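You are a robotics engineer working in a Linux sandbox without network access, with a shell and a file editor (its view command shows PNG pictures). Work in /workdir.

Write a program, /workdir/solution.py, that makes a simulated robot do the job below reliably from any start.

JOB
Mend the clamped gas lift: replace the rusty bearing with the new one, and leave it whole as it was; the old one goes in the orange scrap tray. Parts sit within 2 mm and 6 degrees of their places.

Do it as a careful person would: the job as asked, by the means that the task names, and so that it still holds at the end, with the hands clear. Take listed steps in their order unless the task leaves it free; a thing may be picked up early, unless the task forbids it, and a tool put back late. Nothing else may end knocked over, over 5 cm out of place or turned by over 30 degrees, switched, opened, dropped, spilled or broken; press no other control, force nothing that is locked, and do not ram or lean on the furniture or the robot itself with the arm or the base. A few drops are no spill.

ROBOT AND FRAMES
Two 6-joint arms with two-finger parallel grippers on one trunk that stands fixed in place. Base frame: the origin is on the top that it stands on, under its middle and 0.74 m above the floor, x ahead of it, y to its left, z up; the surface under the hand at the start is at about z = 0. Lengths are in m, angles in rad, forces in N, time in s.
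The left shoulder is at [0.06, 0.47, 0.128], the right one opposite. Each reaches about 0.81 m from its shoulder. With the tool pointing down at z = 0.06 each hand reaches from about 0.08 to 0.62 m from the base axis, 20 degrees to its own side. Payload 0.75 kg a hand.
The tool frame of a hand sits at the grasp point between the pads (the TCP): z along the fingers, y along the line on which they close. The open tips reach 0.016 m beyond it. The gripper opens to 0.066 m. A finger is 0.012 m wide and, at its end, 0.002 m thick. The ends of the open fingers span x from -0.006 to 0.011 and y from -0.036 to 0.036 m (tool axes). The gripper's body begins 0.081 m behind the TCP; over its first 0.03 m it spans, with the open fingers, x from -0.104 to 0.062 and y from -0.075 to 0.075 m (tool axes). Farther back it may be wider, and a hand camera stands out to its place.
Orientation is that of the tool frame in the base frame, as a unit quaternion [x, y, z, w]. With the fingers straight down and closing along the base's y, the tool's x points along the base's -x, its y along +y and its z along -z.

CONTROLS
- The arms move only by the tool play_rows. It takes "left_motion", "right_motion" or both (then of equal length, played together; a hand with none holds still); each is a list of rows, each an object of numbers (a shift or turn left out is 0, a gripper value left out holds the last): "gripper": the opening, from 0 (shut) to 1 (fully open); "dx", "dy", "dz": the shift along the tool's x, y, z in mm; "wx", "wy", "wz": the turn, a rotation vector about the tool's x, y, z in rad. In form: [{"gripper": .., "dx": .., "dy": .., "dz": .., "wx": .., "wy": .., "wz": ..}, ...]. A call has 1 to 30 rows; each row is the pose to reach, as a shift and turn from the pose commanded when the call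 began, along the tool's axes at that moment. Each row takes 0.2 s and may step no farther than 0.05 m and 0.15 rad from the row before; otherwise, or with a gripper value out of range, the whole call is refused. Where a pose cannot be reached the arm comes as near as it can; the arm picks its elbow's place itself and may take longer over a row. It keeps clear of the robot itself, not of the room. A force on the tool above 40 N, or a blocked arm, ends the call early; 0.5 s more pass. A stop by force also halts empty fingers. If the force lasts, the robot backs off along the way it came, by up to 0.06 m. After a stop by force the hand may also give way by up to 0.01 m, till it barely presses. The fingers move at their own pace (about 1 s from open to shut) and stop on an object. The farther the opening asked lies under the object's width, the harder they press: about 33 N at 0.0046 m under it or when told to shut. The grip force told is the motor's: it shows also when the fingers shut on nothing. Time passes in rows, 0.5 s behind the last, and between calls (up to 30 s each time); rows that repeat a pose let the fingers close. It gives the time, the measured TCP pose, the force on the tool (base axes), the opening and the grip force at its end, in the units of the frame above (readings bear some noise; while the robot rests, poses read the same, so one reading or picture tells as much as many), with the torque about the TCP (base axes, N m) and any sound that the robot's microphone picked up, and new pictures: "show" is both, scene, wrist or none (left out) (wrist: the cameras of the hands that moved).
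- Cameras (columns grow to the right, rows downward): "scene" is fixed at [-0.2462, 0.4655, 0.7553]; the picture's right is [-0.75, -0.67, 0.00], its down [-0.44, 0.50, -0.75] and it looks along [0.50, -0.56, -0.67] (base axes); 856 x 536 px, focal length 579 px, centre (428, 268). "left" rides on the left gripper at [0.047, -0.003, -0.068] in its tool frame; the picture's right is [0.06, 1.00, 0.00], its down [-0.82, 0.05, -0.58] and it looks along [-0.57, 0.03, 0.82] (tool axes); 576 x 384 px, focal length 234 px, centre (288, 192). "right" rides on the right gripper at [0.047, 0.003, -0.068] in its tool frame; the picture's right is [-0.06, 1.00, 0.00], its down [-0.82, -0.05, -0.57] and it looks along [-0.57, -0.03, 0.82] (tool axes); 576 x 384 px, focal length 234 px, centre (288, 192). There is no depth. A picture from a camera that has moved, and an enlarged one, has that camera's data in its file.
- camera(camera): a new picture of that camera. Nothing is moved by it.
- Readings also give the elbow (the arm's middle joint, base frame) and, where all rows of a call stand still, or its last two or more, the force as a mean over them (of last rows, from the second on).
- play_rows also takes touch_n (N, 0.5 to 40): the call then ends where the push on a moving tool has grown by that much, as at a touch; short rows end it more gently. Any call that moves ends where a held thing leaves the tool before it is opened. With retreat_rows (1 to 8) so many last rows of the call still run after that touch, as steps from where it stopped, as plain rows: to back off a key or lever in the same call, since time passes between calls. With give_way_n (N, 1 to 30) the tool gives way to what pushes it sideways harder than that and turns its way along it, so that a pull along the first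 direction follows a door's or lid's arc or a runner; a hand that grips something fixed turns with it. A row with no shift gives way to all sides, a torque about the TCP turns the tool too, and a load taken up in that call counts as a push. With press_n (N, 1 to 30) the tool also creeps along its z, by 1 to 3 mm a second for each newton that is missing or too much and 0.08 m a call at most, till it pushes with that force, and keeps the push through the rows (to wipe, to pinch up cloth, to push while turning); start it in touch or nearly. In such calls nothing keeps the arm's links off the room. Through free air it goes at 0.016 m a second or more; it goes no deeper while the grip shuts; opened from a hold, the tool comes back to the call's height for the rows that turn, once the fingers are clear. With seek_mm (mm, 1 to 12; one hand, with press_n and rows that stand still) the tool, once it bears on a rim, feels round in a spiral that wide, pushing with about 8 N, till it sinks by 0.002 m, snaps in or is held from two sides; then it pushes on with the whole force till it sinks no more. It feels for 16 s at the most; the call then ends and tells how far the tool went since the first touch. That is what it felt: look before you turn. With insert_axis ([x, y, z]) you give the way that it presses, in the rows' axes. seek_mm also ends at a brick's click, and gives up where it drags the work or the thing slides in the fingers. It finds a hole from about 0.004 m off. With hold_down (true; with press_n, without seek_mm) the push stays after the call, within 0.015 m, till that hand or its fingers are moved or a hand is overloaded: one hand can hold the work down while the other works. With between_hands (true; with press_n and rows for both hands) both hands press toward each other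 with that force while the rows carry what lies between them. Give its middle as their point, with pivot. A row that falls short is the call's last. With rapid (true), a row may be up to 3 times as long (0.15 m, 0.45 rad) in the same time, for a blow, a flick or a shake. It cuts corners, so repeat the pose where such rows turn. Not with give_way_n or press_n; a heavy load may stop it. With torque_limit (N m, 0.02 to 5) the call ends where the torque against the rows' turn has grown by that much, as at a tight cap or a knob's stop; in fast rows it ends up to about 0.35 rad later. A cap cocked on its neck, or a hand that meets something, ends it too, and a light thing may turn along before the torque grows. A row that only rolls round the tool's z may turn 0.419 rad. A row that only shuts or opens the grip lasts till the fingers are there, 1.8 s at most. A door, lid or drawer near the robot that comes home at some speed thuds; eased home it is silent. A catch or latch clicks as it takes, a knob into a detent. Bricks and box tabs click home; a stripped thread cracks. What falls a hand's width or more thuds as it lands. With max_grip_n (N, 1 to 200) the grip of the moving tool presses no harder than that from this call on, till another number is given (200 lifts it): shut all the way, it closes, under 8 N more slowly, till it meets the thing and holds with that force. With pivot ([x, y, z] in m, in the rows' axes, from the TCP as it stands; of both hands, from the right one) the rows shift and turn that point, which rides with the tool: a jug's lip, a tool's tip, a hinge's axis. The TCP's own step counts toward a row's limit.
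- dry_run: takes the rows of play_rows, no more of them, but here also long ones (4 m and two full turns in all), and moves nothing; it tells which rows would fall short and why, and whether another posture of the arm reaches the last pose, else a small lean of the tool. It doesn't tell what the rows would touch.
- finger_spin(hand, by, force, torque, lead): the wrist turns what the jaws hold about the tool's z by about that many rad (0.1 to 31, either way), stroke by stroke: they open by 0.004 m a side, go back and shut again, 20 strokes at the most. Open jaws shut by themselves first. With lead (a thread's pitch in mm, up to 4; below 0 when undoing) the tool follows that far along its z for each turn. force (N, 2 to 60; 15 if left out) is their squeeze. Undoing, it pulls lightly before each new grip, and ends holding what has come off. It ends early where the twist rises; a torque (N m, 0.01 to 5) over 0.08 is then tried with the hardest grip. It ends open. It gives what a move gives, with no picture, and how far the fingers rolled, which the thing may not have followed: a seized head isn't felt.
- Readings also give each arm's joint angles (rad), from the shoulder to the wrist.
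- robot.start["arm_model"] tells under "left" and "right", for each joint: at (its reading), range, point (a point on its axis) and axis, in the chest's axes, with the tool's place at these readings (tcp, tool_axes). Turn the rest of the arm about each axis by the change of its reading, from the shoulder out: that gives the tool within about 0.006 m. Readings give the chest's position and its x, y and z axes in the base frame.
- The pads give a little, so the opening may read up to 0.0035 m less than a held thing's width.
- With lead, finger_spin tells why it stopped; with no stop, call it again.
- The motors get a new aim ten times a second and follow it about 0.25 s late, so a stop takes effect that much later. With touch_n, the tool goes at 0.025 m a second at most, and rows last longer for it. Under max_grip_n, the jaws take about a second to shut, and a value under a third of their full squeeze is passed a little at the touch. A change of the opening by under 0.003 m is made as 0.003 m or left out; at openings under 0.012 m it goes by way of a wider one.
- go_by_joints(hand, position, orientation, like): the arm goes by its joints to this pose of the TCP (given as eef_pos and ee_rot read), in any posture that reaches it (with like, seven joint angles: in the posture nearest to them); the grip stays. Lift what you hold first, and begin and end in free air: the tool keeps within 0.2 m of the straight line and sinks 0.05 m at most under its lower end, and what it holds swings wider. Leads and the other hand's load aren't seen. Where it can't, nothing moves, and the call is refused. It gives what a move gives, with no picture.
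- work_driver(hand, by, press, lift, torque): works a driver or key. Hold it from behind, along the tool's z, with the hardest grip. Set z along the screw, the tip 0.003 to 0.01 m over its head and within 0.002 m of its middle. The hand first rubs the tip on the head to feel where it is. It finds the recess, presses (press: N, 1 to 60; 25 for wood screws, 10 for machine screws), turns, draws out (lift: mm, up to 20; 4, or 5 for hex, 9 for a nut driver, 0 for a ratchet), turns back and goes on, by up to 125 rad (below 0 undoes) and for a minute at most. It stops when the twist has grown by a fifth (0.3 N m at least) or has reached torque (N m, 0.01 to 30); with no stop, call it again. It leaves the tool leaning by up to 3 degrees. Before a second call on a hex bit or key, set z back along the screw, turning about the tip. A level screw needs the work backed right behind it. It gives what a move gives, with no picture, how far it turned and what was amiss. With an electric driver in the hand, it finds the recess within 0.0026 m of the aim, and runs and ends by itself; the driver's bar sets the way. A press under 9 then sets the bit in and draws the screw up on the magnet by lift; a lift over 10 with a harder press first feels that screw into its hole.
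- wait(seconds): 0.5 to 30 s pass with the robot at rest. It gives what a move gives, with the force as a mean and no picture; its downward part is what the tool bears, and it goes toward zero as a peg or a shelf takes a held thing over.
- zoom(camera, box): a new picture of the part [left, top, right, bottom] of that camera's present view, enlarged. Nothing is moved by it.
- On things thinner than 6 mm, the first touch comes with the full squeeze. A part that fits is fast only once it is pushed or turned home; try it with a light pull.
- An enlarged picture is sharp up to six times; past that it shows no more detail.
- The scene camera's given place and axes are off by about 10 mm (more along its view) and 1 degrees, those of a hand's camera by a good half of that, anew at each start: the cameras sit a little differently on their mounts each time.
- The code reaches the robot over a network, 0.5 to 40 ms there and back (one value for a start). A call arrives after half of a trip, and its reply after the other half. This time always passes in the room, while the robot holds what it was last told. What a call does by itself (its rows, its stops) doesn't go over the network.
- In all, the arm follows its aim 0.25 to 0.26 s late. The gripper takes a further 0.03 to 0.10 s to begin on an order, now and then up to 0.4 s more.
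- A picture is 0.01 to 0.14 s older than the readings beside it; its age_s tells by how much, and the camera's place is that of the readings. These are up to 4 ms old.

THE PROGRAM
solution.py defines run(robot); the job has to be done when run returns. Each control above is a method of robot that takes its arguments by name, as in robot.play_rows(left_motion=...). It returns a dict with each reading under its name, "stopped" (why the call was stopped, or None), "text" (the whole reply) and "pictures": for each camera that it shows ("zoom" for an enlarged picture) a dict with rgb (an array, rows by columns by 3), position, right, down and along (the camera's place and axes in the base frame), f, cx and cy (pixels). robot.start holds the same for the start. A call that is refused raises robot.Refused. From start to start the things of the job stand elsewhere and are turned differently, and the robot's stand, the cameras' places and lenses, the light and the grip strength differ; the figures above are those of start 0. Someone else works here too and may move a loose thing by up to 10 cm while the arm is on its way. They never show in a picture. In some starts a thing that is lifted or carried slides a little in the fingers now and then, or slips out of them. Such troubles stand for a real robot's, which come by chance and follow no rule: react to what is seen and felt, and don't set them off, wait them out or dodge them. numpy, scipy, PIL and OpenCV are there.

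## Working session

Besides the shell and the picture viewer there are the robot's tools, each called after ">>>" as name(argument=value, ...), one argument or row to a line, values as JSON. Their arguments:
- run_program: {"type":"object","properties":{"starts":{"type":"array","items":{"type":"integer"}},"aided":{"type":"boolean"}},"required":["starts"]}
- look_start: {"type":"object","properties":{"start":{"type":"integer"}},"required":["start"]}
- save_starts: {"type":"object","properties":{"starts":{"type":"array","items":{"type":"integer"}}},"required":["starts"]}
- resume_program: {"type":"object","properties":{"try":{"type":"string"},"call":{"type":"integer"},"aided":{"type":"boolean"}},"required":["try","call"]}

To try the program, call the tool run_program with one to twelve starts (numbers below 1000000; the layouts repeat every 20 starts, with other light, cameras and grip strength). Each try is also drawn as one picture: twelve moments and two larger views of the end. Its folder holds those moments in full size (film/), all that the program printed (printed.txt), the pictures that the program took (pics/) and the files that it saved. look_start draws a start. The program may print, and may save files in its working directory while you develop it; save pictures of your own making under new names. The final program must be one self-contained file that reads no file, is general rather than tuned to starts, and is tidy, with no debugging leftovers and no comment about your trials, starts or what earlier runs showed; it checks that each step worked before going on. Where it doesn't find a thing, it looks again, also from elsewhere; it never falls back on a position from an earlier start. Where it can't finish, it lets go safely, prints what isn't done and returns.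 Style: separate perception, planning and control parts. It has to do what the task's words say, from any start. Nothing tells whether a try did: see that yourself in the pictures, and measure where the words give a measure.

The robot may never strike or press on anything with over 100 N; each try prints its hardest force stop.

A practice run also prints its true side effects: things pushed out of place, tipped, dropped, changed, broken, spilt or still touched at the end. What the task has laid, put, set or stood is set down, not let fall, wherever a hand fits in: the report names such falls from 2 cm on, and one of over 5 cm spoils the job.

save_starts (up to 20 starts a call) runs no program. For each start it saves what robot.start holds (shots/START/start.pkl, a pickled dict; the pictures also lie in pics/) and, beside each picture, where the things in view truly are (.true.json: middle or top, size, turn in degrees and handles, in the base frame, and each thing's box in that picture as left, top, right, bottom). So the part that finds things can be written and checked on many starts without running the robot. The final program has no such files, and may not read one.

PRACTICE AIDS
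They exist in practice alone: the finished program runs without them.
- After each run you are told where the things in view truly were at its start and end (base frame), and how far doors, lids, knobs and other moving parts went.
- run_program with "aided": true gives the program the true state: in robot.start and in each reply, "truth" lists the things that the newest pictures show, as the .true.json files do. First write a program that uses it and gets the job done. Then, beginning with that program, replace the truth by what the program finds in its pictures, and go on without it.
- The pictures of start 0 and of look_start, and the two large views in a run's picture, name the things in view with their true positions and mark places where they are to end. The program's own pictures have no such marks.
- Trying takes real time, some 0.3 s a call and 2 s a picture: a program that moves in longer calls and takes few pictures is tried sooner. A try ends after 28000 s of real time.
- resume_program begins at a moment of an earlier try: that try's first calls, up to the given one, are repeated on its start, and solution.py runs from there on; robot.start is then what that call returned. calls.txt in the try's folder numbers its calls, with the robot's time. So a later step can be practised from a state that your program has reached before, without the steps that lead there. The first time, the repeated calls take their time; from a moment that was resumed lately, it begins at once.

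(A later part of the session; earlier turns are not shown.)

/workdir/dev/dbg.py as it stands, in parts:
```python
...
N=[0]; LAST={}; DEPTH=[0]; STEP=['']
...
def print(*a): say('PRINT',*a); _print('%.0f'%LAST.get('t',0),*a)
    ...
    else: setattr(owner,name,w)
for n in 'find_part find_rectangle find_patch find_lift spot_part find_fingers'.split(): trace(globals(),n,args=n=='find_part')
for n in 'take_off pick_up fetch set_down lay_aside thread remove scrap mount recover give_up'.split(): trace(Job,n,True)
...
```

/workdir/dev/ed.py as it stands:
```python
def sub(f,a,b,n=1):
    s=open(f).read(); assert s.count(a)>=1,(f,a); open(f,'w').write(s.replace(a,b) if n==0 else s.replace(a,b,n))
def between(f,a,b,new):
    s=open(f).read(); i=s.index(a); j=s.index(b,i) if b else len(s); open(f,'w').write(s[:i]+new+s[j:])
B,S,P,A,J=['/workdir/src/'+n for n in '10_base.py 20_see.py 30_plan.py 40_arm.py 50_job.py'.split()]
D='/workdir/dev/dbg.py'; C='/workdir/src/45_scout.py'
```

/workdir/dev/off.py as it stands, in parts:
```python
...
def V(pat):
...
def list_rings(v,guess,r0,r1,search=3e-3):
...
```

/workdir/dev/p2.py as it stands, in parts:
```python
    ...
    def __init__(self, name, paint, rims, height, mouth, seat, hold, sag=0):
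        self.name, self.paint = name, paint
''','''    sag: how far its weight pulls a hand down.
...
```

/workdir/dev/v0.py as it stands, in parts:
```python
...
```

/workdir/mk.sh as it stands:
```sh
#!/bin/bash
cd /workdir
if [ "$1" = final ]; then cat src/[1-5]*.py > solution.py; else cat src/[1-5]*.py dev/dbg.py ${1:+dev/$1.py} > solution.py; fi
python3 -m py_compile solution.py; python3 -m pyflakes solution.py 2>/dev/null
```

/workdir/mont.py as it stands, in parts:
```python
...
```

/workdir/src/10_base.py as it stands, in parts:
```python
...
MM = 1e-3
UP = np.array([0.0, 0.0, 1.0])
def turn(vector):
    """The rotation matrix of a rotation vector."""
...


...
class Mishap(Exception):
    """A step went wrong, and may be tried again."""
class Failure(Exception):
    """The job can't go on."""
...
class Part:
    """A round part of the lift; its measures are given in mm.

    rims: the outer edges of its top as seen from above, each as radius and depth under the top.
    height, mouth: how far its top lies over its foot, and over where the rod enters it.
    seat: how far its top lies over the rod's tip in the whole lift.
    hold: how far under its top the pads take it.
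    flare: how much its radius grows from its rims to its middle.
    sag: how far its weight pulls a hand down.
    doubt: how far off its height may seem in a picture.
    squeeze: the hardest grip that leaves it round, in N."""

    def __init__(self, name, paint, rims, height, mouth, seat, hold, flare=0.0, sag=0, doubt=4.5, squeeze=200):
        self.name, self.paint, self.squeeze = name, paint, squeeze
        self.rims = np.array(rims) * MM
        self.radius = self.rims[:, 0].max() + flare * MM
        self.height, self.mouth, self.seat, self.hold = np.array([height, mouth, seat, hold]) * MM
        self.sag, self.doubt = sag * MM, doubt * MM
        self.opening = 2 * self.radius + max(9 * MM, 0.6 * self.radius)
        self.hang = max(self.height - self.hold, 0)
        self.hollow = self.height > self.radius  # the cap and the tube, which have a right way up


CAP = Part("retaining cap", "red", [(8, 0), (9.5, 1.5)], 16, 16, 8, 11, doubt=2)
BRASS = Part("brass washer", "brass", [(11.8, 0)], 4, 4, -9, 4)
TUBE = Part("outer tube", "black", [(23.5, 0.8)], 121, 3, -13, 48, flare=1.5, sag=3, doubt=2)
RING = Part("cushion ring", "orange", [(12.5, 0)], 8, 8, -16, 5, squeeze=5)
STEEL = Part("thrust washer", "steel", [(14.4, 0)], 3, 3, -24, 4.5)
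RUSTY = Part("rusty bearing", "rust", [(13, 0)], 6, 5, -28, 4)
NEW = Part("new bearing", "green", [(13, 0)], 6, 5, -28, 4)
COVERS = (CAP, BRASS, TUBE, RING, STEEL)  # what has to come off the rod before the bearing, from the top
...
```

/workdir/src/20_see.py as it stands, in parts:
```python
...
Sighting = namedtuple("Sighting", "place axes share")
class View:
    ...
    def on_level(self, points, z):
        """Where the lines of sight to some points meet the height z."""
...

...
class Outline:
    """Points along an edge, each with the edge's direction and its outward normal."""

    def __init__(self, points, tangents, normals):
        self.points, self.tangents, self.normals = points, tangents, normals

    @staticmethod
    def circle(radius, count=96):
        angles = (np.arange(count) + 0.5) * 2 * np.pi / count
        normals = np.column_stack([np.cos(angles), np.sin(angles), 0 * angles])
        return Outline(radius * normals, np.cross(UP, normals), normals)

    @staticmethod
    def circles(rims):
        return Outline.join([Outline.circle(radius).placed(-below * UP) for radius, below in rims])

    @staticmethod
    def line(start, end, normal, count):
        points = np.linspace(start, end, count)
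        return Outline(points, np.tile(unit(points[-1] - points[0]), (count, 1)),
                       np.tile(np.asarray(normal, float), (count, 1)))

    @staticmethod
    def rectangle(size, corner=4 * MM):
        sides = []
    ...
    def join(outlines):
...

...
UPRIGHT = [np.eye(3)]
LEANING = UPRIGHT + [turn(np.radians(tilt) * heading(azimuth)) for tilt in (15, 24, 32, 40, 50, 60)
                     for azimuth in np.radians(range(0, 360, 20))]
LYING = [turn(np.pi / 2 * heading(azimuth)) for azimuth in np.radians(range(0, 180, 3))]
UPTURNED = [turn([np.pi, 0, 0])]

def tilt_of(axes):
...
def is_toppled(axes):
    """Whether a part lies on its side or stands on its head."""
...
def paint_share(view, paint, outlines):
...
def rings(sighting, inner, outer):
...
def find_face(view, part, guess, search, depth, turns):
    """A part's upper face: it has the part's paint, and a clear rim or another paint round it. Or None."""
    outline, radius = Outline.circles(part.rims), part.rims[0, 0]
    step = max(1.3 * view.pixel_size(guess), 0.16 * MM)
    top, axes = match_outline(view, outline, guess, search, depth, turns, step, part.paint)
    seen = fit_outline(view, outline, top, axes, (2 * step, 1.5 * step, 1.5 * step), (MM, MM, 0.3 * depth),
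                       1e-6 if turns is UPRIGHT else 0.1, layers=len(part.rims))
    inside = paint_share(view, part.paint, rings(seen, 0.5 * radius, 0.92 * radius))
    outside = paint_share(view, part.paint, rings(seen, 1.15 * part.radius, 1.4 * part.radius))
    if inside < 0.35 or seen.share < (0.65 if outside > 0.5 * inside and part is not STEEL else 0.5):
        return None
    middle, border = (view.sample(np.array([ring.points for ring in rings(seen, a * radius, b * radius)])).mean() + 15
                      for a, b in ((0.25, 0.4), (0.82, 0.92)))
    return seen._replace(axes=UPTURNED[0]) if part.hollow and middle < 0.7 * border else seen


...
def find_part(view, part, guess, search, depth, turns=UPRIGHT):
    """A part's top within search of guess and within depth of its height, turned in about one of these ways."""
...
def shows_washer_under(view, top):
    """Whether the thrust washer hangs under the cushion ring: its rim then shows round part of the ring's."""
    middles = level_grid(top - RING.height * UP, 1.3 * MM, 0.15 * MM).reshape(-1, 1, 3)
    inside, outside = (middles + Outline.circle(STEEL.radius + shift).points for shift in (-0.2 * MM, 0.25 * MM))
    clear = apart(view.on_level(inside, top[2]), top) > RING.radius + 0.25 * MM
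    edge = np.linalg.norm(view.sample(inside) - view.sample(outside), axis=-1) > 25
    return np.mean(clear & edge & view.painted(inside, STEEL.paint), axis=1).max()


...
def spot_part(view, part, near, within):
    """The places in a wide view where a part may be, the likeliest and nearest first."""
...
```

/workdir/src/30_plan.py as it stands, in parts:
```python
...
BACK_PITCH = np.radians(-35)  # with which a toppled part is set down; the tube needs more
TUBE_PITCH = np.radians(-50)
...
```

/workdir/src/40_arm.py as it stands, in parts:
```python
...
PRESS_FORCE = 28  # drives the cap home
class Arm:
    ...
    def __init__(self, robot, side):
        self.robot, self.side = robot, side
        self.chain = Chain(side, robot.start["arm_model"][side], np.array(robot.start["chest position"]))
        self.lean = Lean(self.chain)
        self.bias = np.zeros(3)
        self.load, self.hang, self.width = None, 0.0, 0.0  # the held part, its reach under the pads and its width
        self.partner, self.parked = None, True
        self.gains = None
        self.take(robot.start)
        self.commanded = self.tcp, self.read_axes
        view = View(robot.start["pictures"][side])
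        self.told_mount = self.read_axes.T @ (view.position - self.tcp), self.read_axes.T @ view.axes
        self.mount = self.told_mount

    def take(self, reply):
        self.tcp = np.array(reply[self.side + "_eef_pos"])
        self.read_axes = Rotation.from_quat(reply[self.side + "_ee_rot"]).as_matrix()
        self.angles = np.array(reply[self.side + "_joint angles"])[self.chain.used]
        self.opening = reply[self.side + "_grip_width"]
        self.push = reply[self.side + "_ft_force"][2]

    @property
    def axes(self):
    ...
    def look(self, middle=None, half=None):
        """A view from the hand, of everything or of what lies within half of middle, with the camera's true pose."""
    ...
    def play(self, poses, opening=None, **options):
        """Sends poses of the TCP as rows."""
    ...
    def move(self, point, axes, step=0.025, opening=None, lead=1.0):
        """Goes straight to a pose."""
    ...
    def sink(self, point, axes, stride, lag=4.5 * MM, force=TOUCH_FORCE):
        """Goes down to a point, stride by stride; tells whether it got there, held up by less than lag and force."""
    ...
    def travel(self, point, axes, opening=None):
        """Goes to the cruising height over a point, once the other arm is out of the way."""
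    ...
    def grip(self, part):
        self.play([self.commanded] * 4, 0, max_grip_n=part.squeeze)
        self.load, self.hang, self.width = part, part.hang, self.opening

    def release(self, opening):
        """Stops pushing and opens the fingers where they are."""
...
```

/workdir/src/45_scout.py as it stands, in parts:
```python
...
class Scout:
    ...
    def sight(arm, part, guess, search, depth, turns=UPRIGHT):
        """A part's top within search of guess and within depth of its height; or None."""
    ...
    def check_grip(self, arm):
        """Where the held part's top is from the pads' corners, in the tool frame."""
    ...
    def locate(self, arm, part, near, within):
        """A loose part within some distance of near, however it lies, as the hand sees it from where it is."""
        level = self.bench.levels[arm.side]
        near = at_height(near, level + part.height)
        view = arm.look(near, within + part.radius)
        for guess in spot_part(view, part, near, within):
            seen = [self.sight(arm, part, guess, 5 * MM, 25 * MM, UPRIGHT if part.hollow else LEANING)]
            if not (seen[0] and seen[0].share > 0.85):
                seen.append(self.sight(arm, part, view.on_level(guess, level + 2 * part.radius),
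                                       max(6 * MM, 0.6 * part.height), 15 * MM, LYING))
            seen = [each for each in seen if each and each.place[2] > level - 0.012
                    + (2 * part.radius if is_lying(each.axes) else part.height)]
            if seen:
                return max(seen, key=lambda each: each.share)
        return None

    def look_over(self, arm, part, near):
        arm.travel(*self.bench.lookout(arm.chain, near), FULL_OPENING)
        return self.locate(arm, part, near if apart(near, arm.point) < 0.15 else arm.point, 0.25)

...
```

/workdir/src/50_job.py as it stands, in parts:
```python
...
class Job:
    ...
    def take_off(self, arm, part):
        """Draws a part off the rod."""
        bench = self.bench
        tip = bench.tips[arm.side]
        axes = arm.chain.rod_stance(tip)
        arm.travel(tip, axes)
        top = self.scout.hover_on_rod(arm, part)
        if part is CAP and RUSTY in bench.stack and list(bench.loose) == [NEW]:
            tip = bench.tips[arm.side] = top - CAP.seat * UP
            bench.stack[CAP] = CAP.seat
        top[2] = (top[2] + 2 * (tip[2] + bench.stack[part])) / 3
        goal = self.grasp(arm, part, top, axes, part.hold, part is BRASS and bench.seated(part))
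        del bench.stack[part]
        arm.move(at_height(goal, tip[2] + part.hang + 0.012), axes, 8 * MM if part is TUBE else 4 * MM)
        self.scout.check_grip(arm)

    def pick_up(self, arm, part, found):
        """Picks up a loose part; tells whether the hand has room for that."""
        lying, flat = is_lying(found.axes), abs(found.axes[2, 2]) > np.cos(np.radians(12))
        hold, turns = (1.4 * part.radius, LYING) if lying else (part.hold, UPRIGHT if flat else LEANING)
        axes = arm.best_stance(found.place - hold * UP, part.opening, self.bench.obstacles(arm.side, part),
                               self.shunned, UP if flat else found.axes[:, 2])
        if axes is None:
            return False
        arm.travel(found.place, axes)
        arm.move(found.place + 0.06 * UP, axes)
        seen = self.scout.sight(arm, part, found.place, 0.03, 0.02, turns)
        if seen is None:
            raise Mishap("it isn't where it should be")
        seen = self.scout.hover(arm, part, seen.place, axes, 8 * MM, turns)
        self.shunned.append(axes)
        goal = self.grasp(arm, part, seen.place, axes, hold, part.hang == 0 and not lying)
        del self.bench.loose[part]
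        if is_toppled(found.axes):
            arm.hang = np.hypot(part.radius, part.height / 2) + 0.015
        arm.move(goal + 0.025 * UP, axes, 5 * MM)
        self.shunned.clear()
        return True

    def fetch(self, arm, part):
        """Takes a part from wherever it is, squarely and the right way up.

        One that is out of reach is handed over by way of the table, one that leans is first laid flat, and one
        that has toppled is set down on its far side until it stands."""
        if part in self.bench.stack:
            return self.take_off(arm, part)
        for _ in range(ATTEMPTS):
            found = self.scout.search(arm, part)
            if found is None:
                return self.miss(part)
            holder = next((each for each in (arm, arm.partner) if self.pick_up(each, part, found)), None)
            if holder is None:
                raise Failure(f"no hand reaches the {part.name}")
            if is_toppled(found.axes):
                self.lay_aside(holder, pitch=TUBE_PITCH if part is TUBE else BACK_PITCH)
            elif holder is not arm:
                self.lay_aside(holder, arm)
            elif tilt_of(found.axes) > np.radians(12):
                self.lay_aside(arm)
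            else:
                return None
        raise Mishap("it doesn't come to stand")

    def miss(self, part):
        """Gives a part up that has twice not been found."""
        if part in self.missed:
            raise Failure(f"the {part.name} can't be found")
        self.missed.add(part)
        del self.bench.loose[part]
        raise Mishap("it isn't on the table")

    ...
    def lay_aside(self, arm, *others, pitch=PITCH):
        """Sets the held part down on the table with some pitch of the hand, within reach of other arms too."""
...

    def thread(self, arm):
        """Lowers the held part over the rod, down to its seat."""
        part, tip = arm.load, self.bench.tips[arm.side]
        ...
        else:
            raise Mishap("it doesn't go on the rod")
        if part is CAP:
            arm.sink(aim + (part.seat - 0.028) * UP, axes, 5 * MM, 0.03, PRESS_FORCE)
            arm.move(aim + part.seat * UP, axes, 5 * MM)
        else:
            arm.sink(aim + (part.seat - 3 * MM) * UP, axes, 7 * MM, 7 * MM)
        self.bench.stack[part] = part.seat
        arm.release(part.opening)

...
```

```bash
cd /workdir && python3 - <<'E'
import sys; sys.path.insert(0,'/workdir/dev')
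from ed import *
sub(S,'axis=1).max()\n','axis=1).max() > 0.45\n')
sub(B,'''    squeeze: the hardest grip that leaves it round, in N."""''','''    pinch: how far under its width the jaws may close and leave it round."""''')
sub(B,'doubt=4.5, squeeze=200):','doubt=4.5, pinch=66):')
sub(B,'self.name, self.paint, self.squeeze = name, paint, squeeze','self.name, self.paint = name, paint')
sub(B,'self.sag, self.doubt = sag * MM, doubt * MM','self.sag, self.doubt, self.pinch = sag * MM, doubt * MM, pinch * MM')
sub(B,'squeeze=5)','pinch=2)')
sub(A,'self.play([self.commanded] * 4, 0, max_grip_n=part.squeeze)','self.play([self.commanded] * 4, 2 * part.radius - part.pinch)')
sub(J,'''        del bench.stack[part]
''','''        if part is RING:
            self.part_from_washer(arm, goal, axes)
        del bench.stack[part]
''')
sub(J,'''    def pick_up(self''','''    def part_from_washer(self, arm, seat, axes):
        """Lifts the ring to the rod's end, and puts it back if the washer under it has come along."""
        arm.move(seat + 0.02 * UP, axes, 4 * MM)
        top = arm.point + arm.axes @ self.scout.check_grip(arm)
        if shows_washer_under(arm.look(top, 0.02), top):
            arm.sink(seat, axes, 7 * MM)
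            arm.release(RING.opening)
            raise Mishap("the washer clings to it")

    def pick_up(self''')
sub(J,'"""Picks up a loose part; tells whether the hand has room for that."""','"""Picks up a loose part; gives how it lay, or None if the hand has no room for that."""')
sub(J,'''        if axes is None:
            return False
''','''        if axes is None:
            return None
''')
sub(J,'''        self.shunned.clear()
        return True
''','''        self.shunned.clear()
        return found if part.hollow else seen
''')
between(J,'            holder = next((each','    def miss(','''            lay = self.pick_up(arm, part, found) or self.pick_up(arm.partner, part, found)
            if lay is None:
                raise Failure(f"no hand reaches the {part.name}")
            if is_toppled(lay.axes):
                self.lay_aside(self.busy, pitch=TUBE_PITCH if part is TUBE else BACK_PITCH)
            elif arm.partner.load:
                self.lay_aside(arm.partner, arm)
            elif tilt_of(lay.axes) > np.radians(10):
                self.lay_aside(arm)
            else:
                return None
        raise Mishap("it doesn't come to stand")

''')
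between(C,'        for guess in spot_part','    def look_over','''        seen = []
        for guess in spot_part(view, part, near, within):
            for top, search, depth, turns in (
                    (guess, 5 * MM, 25 * MM, UPRIGHT if part.hollow else LEANING),
                    (view.on_level(guess, level + 2 * part.radius), max(6 * MM, 0.6 * part.height), 15 * MM, LYING)):
                found = self.sight(arm, part, top, search, depth, turns)
                if found and found.place[2] > top[2] - 0.015:
                    if found.share > 0.85:
                        return found
                    seen.append(found)
        return max(seen, key=lambda each: each.share, default=None)

''')
sub(D,"'find_part find_rectangle","'shows_washer_under find_part find_rectangle")
E
cd dev; cat > t5.py <<'E'
from off import *
import re
res={}
for run in sorted(glob.glob('/workdir/runs/025*')):
    L=open(run+'/log.txt').read().split('\n'); pic=None
    for l in L:
        m=re.search(r'pic (\d+) at',l)
        if m: pic=int(m.group(1))
        m=re.search(r'find_part (\w+) .*-> <\[(.*?)\] tilt ([\d.]+) sh ([\d.]+)',l)
        if m and float(m.group(3))<45:
            part={p.name.split()[0]:p for p in COVERS+(RUSTY,NEW)}[m.group(1)]
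            v=V(run[14:]+'/%03d'%pic); s=Sighting(np.array(m.group(2).split(),float)*MM,np.eye(3),0); r=part.rims[0,0]
            res.setdefault(part.name,[]).append((round(paint_share(v,part.paint,rings(s,.5*r,.92*r)),2),float(m.group(4)),round(float(m.group(3))),run[-2:]+'/%d'%pic))
for k,v in res.items(): print(k,len(v),'paint',[(float(a[0]),a[3]) for a in sorted(v)[:4]],'\n   share',[(a[1],a[3]) for a in sorted(v,key=lambda a:a[1])[:5]],'\n   tilt',[(a[2],a[3]) for a in sorted(v,key=lambda a:-a[2])[:7]])
E
python3 t5.py
```

```text
outer tube 76 paint [(0.58, '15/85'), (0.61, 't1/36'), (0.62, 't1/100'), (0.63, 't1/99')] 
   share [(0.74, '11/91'), (0.76, 't1/36'), (0.77, 't6/90'), (0.79, 't0/95'), (0.8, '10/36')] 
   tilt [(0, 't0/5'), (0, 't0/9'), (0, 't0/25'), (0, 't0/35'), (0, 't0/36'), (0, 't0/37'), (0, 't0/91')]
retaining cap 72 paint [(1.0, '11/6'), (1.0, '10/10'), (1.0, '10/149'), (1.0, '10/150')] 
   share [(0.99, '11/6'), (1.0, 't0/6'), (1.0, 't0/10'), (1.0, 't0/26'), (1.0, 't0/29')] 
   tilt [(0, 't0/6'), (0, 't0/10'), (0, 't0/26'), (0, 't0/29'), (0, 't0/30'), (0, 't0/31'), (0, 't0/105')]
brass washer 54 paint [(0.92, '15/93'), (0.95, '10/147'), (0.97, '11/98'), (0.97, '15/91')] 
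   share [(0.53, '10/147'), (0.56, '15/93'), (0.57, '11/98'), (0.58, '15/33'), (0.62, '10/145')] 
   tilt [(7, 't1/103'), (7, 't6/95'), (6, '10/142'), (5, '11/95'), (4, 't0/98'), (4, '15/88'), (0, 't0/32')]
cushion ring 73 paint [(0.96, 't1/86'), (0.97, 't1/87'), (0.98, 't6/83'), (0.98, 't6/84')] 
   share [(0.6, 't1/87'), (0.6, 't6/74'), (0.62, 't1/86'), (0.62, '11/77'), (0.62, '11/84')] 
   tilt [(17, 't1/72'), (16, 't6/74'), (14, 't1/78'), (10, 't6/80'), (9, 't0/84'), (9, 't1/74'), (7, 't1/79')]
thrust washer 98 paint [(0.51, '10/55'), (0.59, '10/51'), (0.65, '10/68'), (1.0, '11/43')] 
   share [(0.58, 't1/69'), (0.58, '11/43'), (0.59, '10/68'), (0.59, '11/70'), (0.62, '10/55')] 
   tilt [(40, '10/51'), (38, '10/55'), (24, '10/85'), (21, '10/84'), (20, '10/81'), (18, 't0/66'), (18, 't0/67')]
rusty bearing 24 paint [(0.76, 't6/47'), (0.78, 't1/44'), (0.8, '10/104'), (0.81, '10/108')] 
   share [(0.79, 't0/45'), (0.79, '15/46'), (0.8, 't1/45'), (0.81, '10/104'), (0.86, '11/46')] 
   tilt [(1, 't0/52'), (1, 't1/51'), (1, '10/111'), (1, '15/53'), (1, 't6/54'), (0, 't0/44'), (0, 't0/45')]
new bearing 38 paint [(0.55, '15/60'), (0.56, '10/118'), (0.59, 't0/59'), (0.6, 't6/64')] 
   share [(0.76, 't1/57'), (0.77, 't6/63'), (0.78, 't1/56'), (0.78, 't6/64'), (0.79, '15/59')] 
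   tilt [(3, '10/113'), (2, 't0/54'), (2, 't1/53'), (2, '11/55'), (2, 't6/56'), (1, '15/55'), (1, 't6/60')]
```

```bash
cd /workdir && python3 mont.py m.png 3 576 runs/025_start10/147*.png runs/025_start15/093*.png runs/025_start15/033*.png runs/025_start1/069*.png runs/025_start11/043*.png runs/025_start1/087*.png; cd dev; python3 - <<'E'
from off import *
for n,r0,r1,z in (('025_start10/147',9,13.5,BRASS),('025_start15/033',9,13.5,BRASS),('025_start1/069',12,16,STEEL),('025_start11/043',12,16,STEEL)):
    v=V(n); s=find_part(v,z,np.array(v.point)+z.hold*UP,9*MM,5*MM) or find_part(v,z,np.array(v.point)-15*MM*UP,9*MM,6*MM); print(n,s and (s.place*1e3-np.array(v.point)*1e3,s.share)); list_rings(v,s.place,r0*MM,r1*MM,1.2e-3)
E
```

```text
025_start10/147 (array([ -2.3 ,   1.72, -12.92]), 0.53125)
   r/d 0.09880 r@z 11.65 [305.65 -12.09 195.81] 0.94 0.98
025_start15/033 (array([  0.53,   0.73, -14.34]), 0.5833333333333334)
   r/d 0.09748 r@z 11.66 [ 304.28 -112.6   192.45] 0.92 1.00
025_start1/069 (array([0.43, 1.64, 4.21]), 0.6145833333333334)
   r/d 0.16715 r@z 14.21 [ 296.01 -103.07  220.3 ] 0.60 0.67
   r/d 0.16940 r@z 14.40 [ 296.02 -103.29  220.3 ] 0.60 0.70
025_start11/043 (array([0.5 , 1.51, 4.18]), 0.65625)
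   r/d 0.15797 r@z 14.22 [ 300.51 -105.44  220.19] 0.64 0.60
```

View /workdir/m.png

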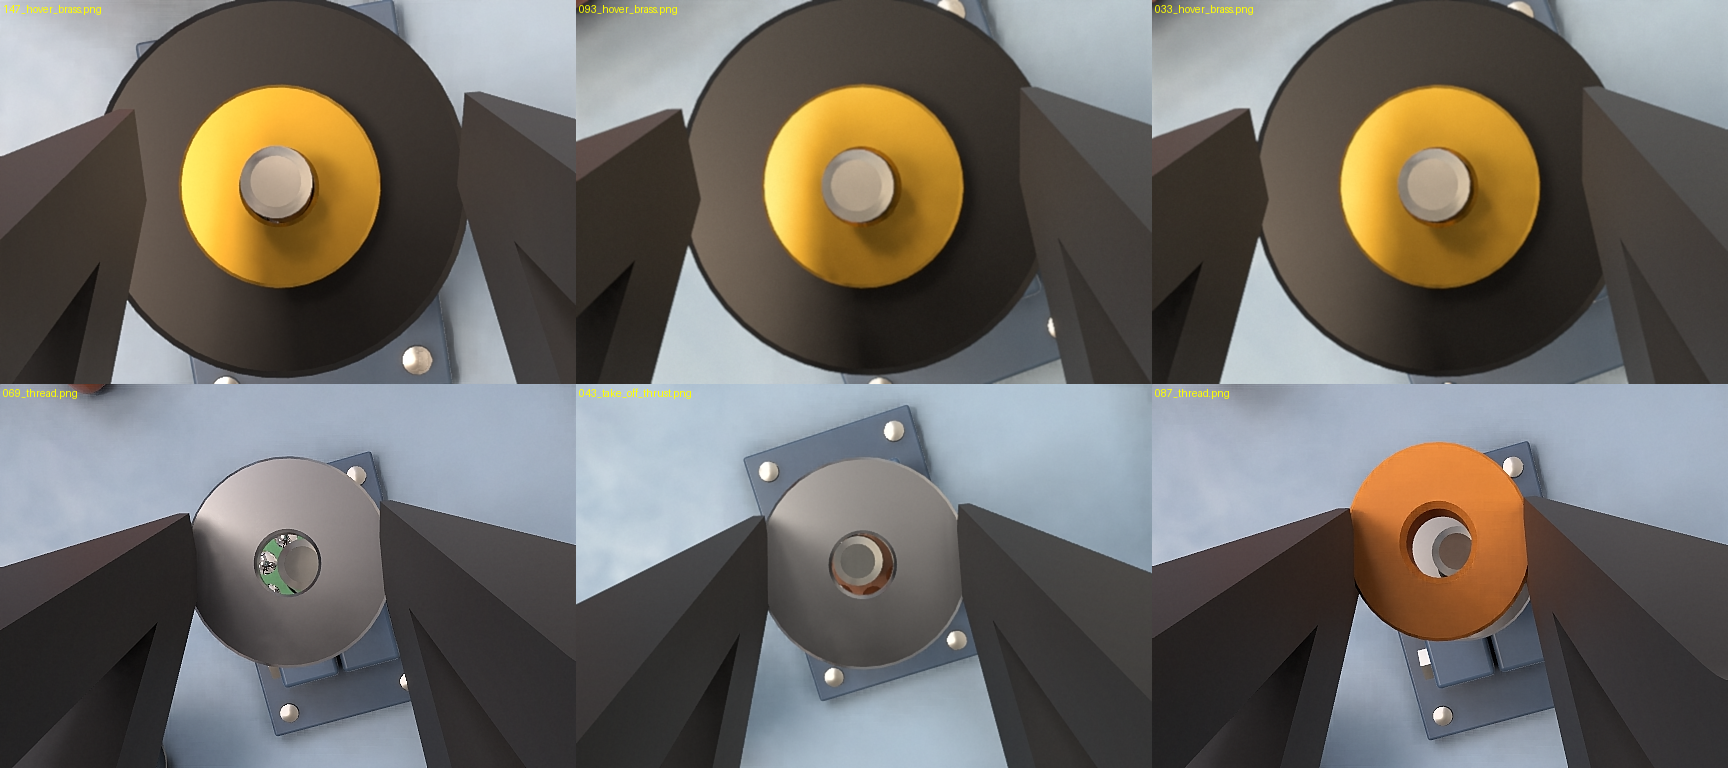

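```bash
cd /workdir/dev; cat > t6.py <<'E'
from off import *
import re
from multiprocessing import Pool
def cases(name):
    for run in sorted(glob.glob('/workdir/runs/025*')):
        for l in open(run+'/log.txt'):
            m=re.search(r'pic (\d+) at',l)
            if m: pic=int(m.group(1))
            m=re.search(r'find_part %s \w+ \[(.*?)\] ([\d.]+) ([\d.]+) -> <\[(.*?)\] tilt 0.0'%name,l)
            if m and float(m.group(3))<.007: yield run[14:]+'/%03d'%pic,np.array(m.group(1).split(),float)*MM,float(m.group(2)),float(m.group(3))
def one(a):
    name,rims=a; part={p.name.split()[0]:p for p in COVERS+(RUSTY,NEW)}[name]; part.rims=np.array(rims)*MM; R={.005:[],.006:[]}
    for n,g,s,d in cases(name):
        r=find_part(V(n),part,g,s,d)
        if d in R: R[d].append((r.share,(r.place[2]-g[2])*1e3) if r else (0,0))
    return '%s %s '%(name,rims)+' | '.join('share min %.2f mean %.2f dz %.1f+-%.1f'%(np.min(x,0)[0],np.mean(x,0)[0],np.mean(x,0)[1],np.std(x,0)[1]) for x in R.values())
print('\n'.join(Pool(2).map(one,[('brass',[(11.8,0)]),('brass',[(11.5,0),(11.9,.4)]),('brass',[(11.5,0),(12,.5)]),('brass',[(11.6,0),(11.9,.3)]),('thrust',[(14.4,0)]),('thrust',[(14.2,0),(14.5,.3)]),('cushion',[(12.5,0)]),('cushion',[(12.1,0),(12.55,.4)]),('rusty',[(13,0)]),('rusty',[(12.6,0),(13,.4)]),('new',[(13,0)]),('new',[(12.6,0),(13,.4)])])))
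E
python3 t6.py
```

```text
brass [(11.8, 0)] share min 0.58 mean 0.72 dz 0.9+-0.5 | share min 0.53 mean 0.86 dz 0.6+-0.8
brass [(11.5, 0), (11.9, 0.4)] share min 0.74 mean 0.81 dz 1.8+-0.7 | share min 0.99 mean 1.00 dz 2.6+-0.9
brass [(11.5, 0), (12, 0.5)] share min 0.73 mean 0.81 dz 2.0+-1.1 | share min 0.98 mean 1.00 dz 2.7+-0.8
brass [(11.6, 0), (11.9, 0.3)] share min 0.75 mean 0.82 dz 1.3+-0.5 | share min 1.00 mean 1.00 dz 1.3+-0.3
thrust [(14.4, 0)] share min 0.58 mean 0.70 dz -1.9+-0.9 | share min 0.83 mean 0.90 dz -0.7+-0.2
thrust [(14.2, 0), (14.5, 0.3)] share min 0.76 mean 0.83 dz -1.1+-0.8 | share min 0.97 mean 0.99 dz -0.4+-0.2
cushion [(12.5, 0)] share min 0.50 mean 0.71 dz -1.3+-1.1 | share min 0.85 mean 0.98 dz -0.0+-0.3
cushion [(12.1, 0), (12.55, 0.4)] share min 0.77 mean 0.88 dz -0.1+-1.2 | share min 0.97 mean 1.00 dz 1.6+-1.0
rusty [(13, 0)] share min 0.78 mean 0.82 dz -0.2+-0.5 | share min 0.94 mean 0.96 dz 0.0+-0.3
rusty [(12.6, 0), (13, 0.4)] share min 0.82 mean 0.88 dz 1.1+-0.4 | share min 0.98 mean 0.99 dz 2.7+-0.8
new [(13, 0)] share min 0.76 mean 0.82 dz 0.7+-0.8 | share min 0.78 mean 0.88 dz 0.5+-0.6
new [(12.6, 0), (13, 0.4)] share min 0.82 mean 0.89 dz 1.6+-1.1 | share min 0.75 mean 0.95 dz 3.7+-0.3
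```

```bash
cd /workdir/dev; sed -i "s/Pool(2).map(one,.*/Pool(2).map(one,[('brass',[(11.5,0),(11.8,.3)]),('brass',[(11.55,0),(11.85,.3)]),('thrust',[(14.25,0),(14.55,.3)]),('cushion',[(12.25,0),(12.55,.3)]),('cushion',[(12.2,0),(12.5,.3)])])))/" t6.py; python3 t6.py
```

```text
brass [(11.5, 0), (11.8, 0.3)] share min 0.74 mean 0.80 dz 2.3+-0.5 | share min 1.00 mean 1.00 dz 2.3+-0.3
brass [(11.55, 0), (11.85, 0.3)] share min 0.74 mean 0.81 dz 1.8+-0.5 | share min 1.00 mean 1.00 dz 1.8+-0.3
thrust [(14.25, 0), (14.55, 0.3)] share min 0.76 mean 0.83 dz -1.5+-0.8 | share min 0.99 mean 1.00 dz -0.7+-0.2
cushion [(12.25, 0), (12.55, 0.3)] share min 0.75 mean 0.87 dz -0.4+-1.2 | share min 0.99 mean 1.00 dz 1.3+-0.8
cushion [(12.2, 0), (12.5, 0.3)] share min 0.74 mean 0.86 dz 0.1+-1.2 | share min 1.00 mean 1.00 dz 1.5+-0.8
```

```bash
cd /workdir && python3 - <<'E'
import sys; sys.path.insert(0,'/workdir/dev')
from ed import *
sub(B,'[(11.8, 0)]','[(11.7, 0), (12, 0.3)]')
sub(B,'[(14.4, 0)]','[(14.2, 0), (14.5, 0.3)]')
sub(S,'''    if inside < 0.35 or seen.share < (0.65 if outside > 0.5 * inside and part is not STEEL else 0.5):
        return None
''','''    if part is STEEL:  # its grey is much like the table's
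        least_paint, least_rim = 0.8, 0.55
    else:
        least_paint, least_rim = 0.35, 0.65 if outside > 0.5 * inside else 0.45
    if inside < least_paint or seen.share < least_rim:
        return None
''')
sub(S,'''    return seen._replace(axes=UPTURNED[0]) if''','''    return seen._replace(axes=UPTURNED) if''')
sub(S,'UPTURNED = [turn([np.pi, 0, 0])]','UPTURNED = turn([np.pi, 0, 0])')
sub(A,'''        self.push = reply[self.side + "_ft_force"][2]
''','''        self.push = reply[self.side + "_ft_force"][2]
        self.heard += reply.get("heard") or ""
''')
sub(A,'''        self.gains = None
''','''        self.gains, self.heard = None, ""
''')
sub(J,'''            arm.sink(aim + (part.seat - 0.028) * UP, axes, 5 * MM, 0.03, PRESS_FORCE)
''','''            arm.heard = ""
            arm.sink(aim + (part.seat - 0.028) * UP, axes, 5 * MM, 0.03, PRESS_FORCE)
''')
E
grep -h -B3 -A6 "snap" runs/025_start0/log.txt | sed 's/  */ /g' | cut -c1-260;  grep -h -A8 "snap" runs/025*/log.txt | grep sink | sed 's/  */ /g' | cut -c1-260; grep -c snap runs/025*/log.txt
```

```text
 998.4 #615 sink True [[0.1 1.1 -0.4 F-5] [-0.4 -0.0 -1.9 F-2] [0.3 -0.7 -2.9 F3]] off [-0.3 0.7 2.9] at [253.9 39.3 200.2] F [3.0, 7.2, 3.2]
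1000.1 #616 T retaining cap [0.25, 0.05, 0.208] tilt 1
1002.2 #617 T retaining cap [0.25, 0.05, 0.208] tilt 2
1005.0 #618 !! play_rows {'heard': 'snap'}
1005.0 #618 T retaining cap [0.25, 0.05, 0.207] tilt 1
1008.3 #619 T retaining cap [0.25, 0.05, 0.207] tilt 0
1017.0 #621 sink True [[-0.0 -0.3 -2.9 F0] [-0.3 -1.0 -7.5 F3] [-0.3 -0.7 -11.7 F7] [-0.4 -0.9 -16.5 F4] [-0.4 -1.0 -21.3 F12] [-0.2 -1.1 -26.7 F13]] off [ 0.2 1.1 26.7] at [254.4 39.7 196. ] F [-0.3, -1.4, 12.8]
1020.9 #624 HOVER right retaining cap [254.2 39.8 208.5] az89 0.006
1023.8 #626 settle 2 [[1.3 2.3 27.7] [1.1 1.7 -3.2 F2] [0.9 0.3 -2.5 F-0]] bias [-1.1 -1.6 -0.4]
1023.8 #627 pic 110 at [253.6 38.5 226. ]
1017.0 #621 sink True [[-0.0 -0.3 -2.9 F0] [-0.3 -1.0 -7.5 F3] [-0.3 -0.7 -11.7 F7] [-0.4 -0.9 -16.5 F4] [-0.4 -1.0 -21.3 F12] [-0.2 -1.1 -26.7 F13]] off [ 0.2 1.1 26.7] at [254.4 39.7 196. ] F [-0.3, -1.4, 12.8]
1001.7 #609 sink True [[-1.6 -0.5 -4.8 F4] [-1.7 0.1 -8.6 F4] [-1.9 0.1 -13.5 F10] [-2.2 -0.1 -18.4 F14] [-2.5 -0.3 -22.7 F16] [-2.6 -0.3 -27.0 F18]] off [ 2.6 0.3 27. ] at [ 299.3 -103.3 205.5] F [-4.3, -8.5, 17.9]
1106.2 #705 sink True [[0.3 -1.0 -4.8 F2] [1.0 -1.2 -8.8 F4] [1.0 -1.5 -13.6 F4] [0.9 -1.7 -18.3 F8] [0.7 -2.0 -23.0 F11] [0.7 -2.2 -26.9 F15]] off [-0.7 2.2 26.9] at [304.5 -11.6 197.4] F [-3.3, -4.7, 14.9]
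 851.8 #546 sink True [[-0.3 -1.8 -4.7 F5] [0.2 -1.4 -8.5 F6] [-0.2 -1.9 -12.6 F8] [-0.1 -2.6 -16.9 F9] [-0.0 -3.0 -21.2 F12] [-0.3 -3.4 -24.7 F14]] off [ 0.3 3.4 24.7] at [ 299.9 -103.1 198.8] F [-5.4, -6.8, 14.3]
 830.5 #533 sink True [[-0.1 -0.9 -4.8 F3] [0.2 -1.0 -8.6 F2] [0.1 -1.5 -13.2 F8] [0.3 -1.8 -18.0 F12] [-0.1 -2.8 -21.6 F16] [-0.0 -3.3 -25.1 F14]] off [ 0. 3.3 25.1] at [ 303.5 -112.8 191.3] F [-5.8, -6.2, 14.1]
 896.8 #568 sink True [[0.5 -0.7 -4.7 F2] [0.7 -0.7 -8.6 F7] [0.7 -0.7 -13.6 F4] [0.6 -0.8 -18.4 F8] [0.5 -0.9 -23.4 F12] [0.4 -1.0 -27.3 F15]] off [-0.4 1. 27.3] at [300.5 -3.7 201.7] F [-4.5, -6.6, 15.1]
runs/025_start0/log.txt:1
runs/025_start1/log.txt:1
runs/025_start10/log.txt:1
runs/025_start11/log.txt:1
runs/025_start15/log.txt:1
runs/025_start6/log.txt:1
```

```bash
cd /workdir && python3 - <<'E'
import sys; sys.path.insert(0,'/workdir/dev')
from ed import *
between(J,'''        if part is CAP:
            arm.heard = ""''','''        self.bench.stack[part] = part.seat
        arm.release''','''        if part is CAP:
            self.press_home(arm, aim + part.seat * UP, axes)
        else:
            arm.sink(aim + (part.seat - 3 * MM) * UP, axes, 7 * MM, 7 * MM)
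''')
sub(J,'''        arm.travel(tip, axes)
        held = ''','''        arm.travel(tip, axes)
        arm.heard = ""
        held = ''')
sub(J,'''    def thread(self''','''    @staticmethod
    def press_home(arm, seat, axes):
        """Presses the cap on until it snaps, by aiming the soft arm well under its seat."""
        for depth in (0.028, 0.05):
            arm.sink(seat - depth * UP, axes, 5 * MM, depth, PRESS_FORCE)
            arm.move(seat, axes, 5 * MM)
            if "snap" in arm.heard:
                return
        raise Mishap("it doesn't snap on")

    def thread(self''')
E
./mk.sh; cat > dev/mis.sh <<'E'
#!/bin/bash
# mis.sh RUN: ring grips, clings, sounds
for d in /workdir/runs/$1*; do echo -n "${d##*/}: "; awk '/ grip [0-9]/ && $5<15 {printf "g%s/%s ", $4,$5} /shows_washer_under -> True/ {printf "CLING "} /thud/ {printf "thud@%s ",$1} /PICK_UP/ {n++} END {print "picks",n}' $d/log.txt; done
E
chmod +x dev/mis.sh
```

```text
(no output)
```

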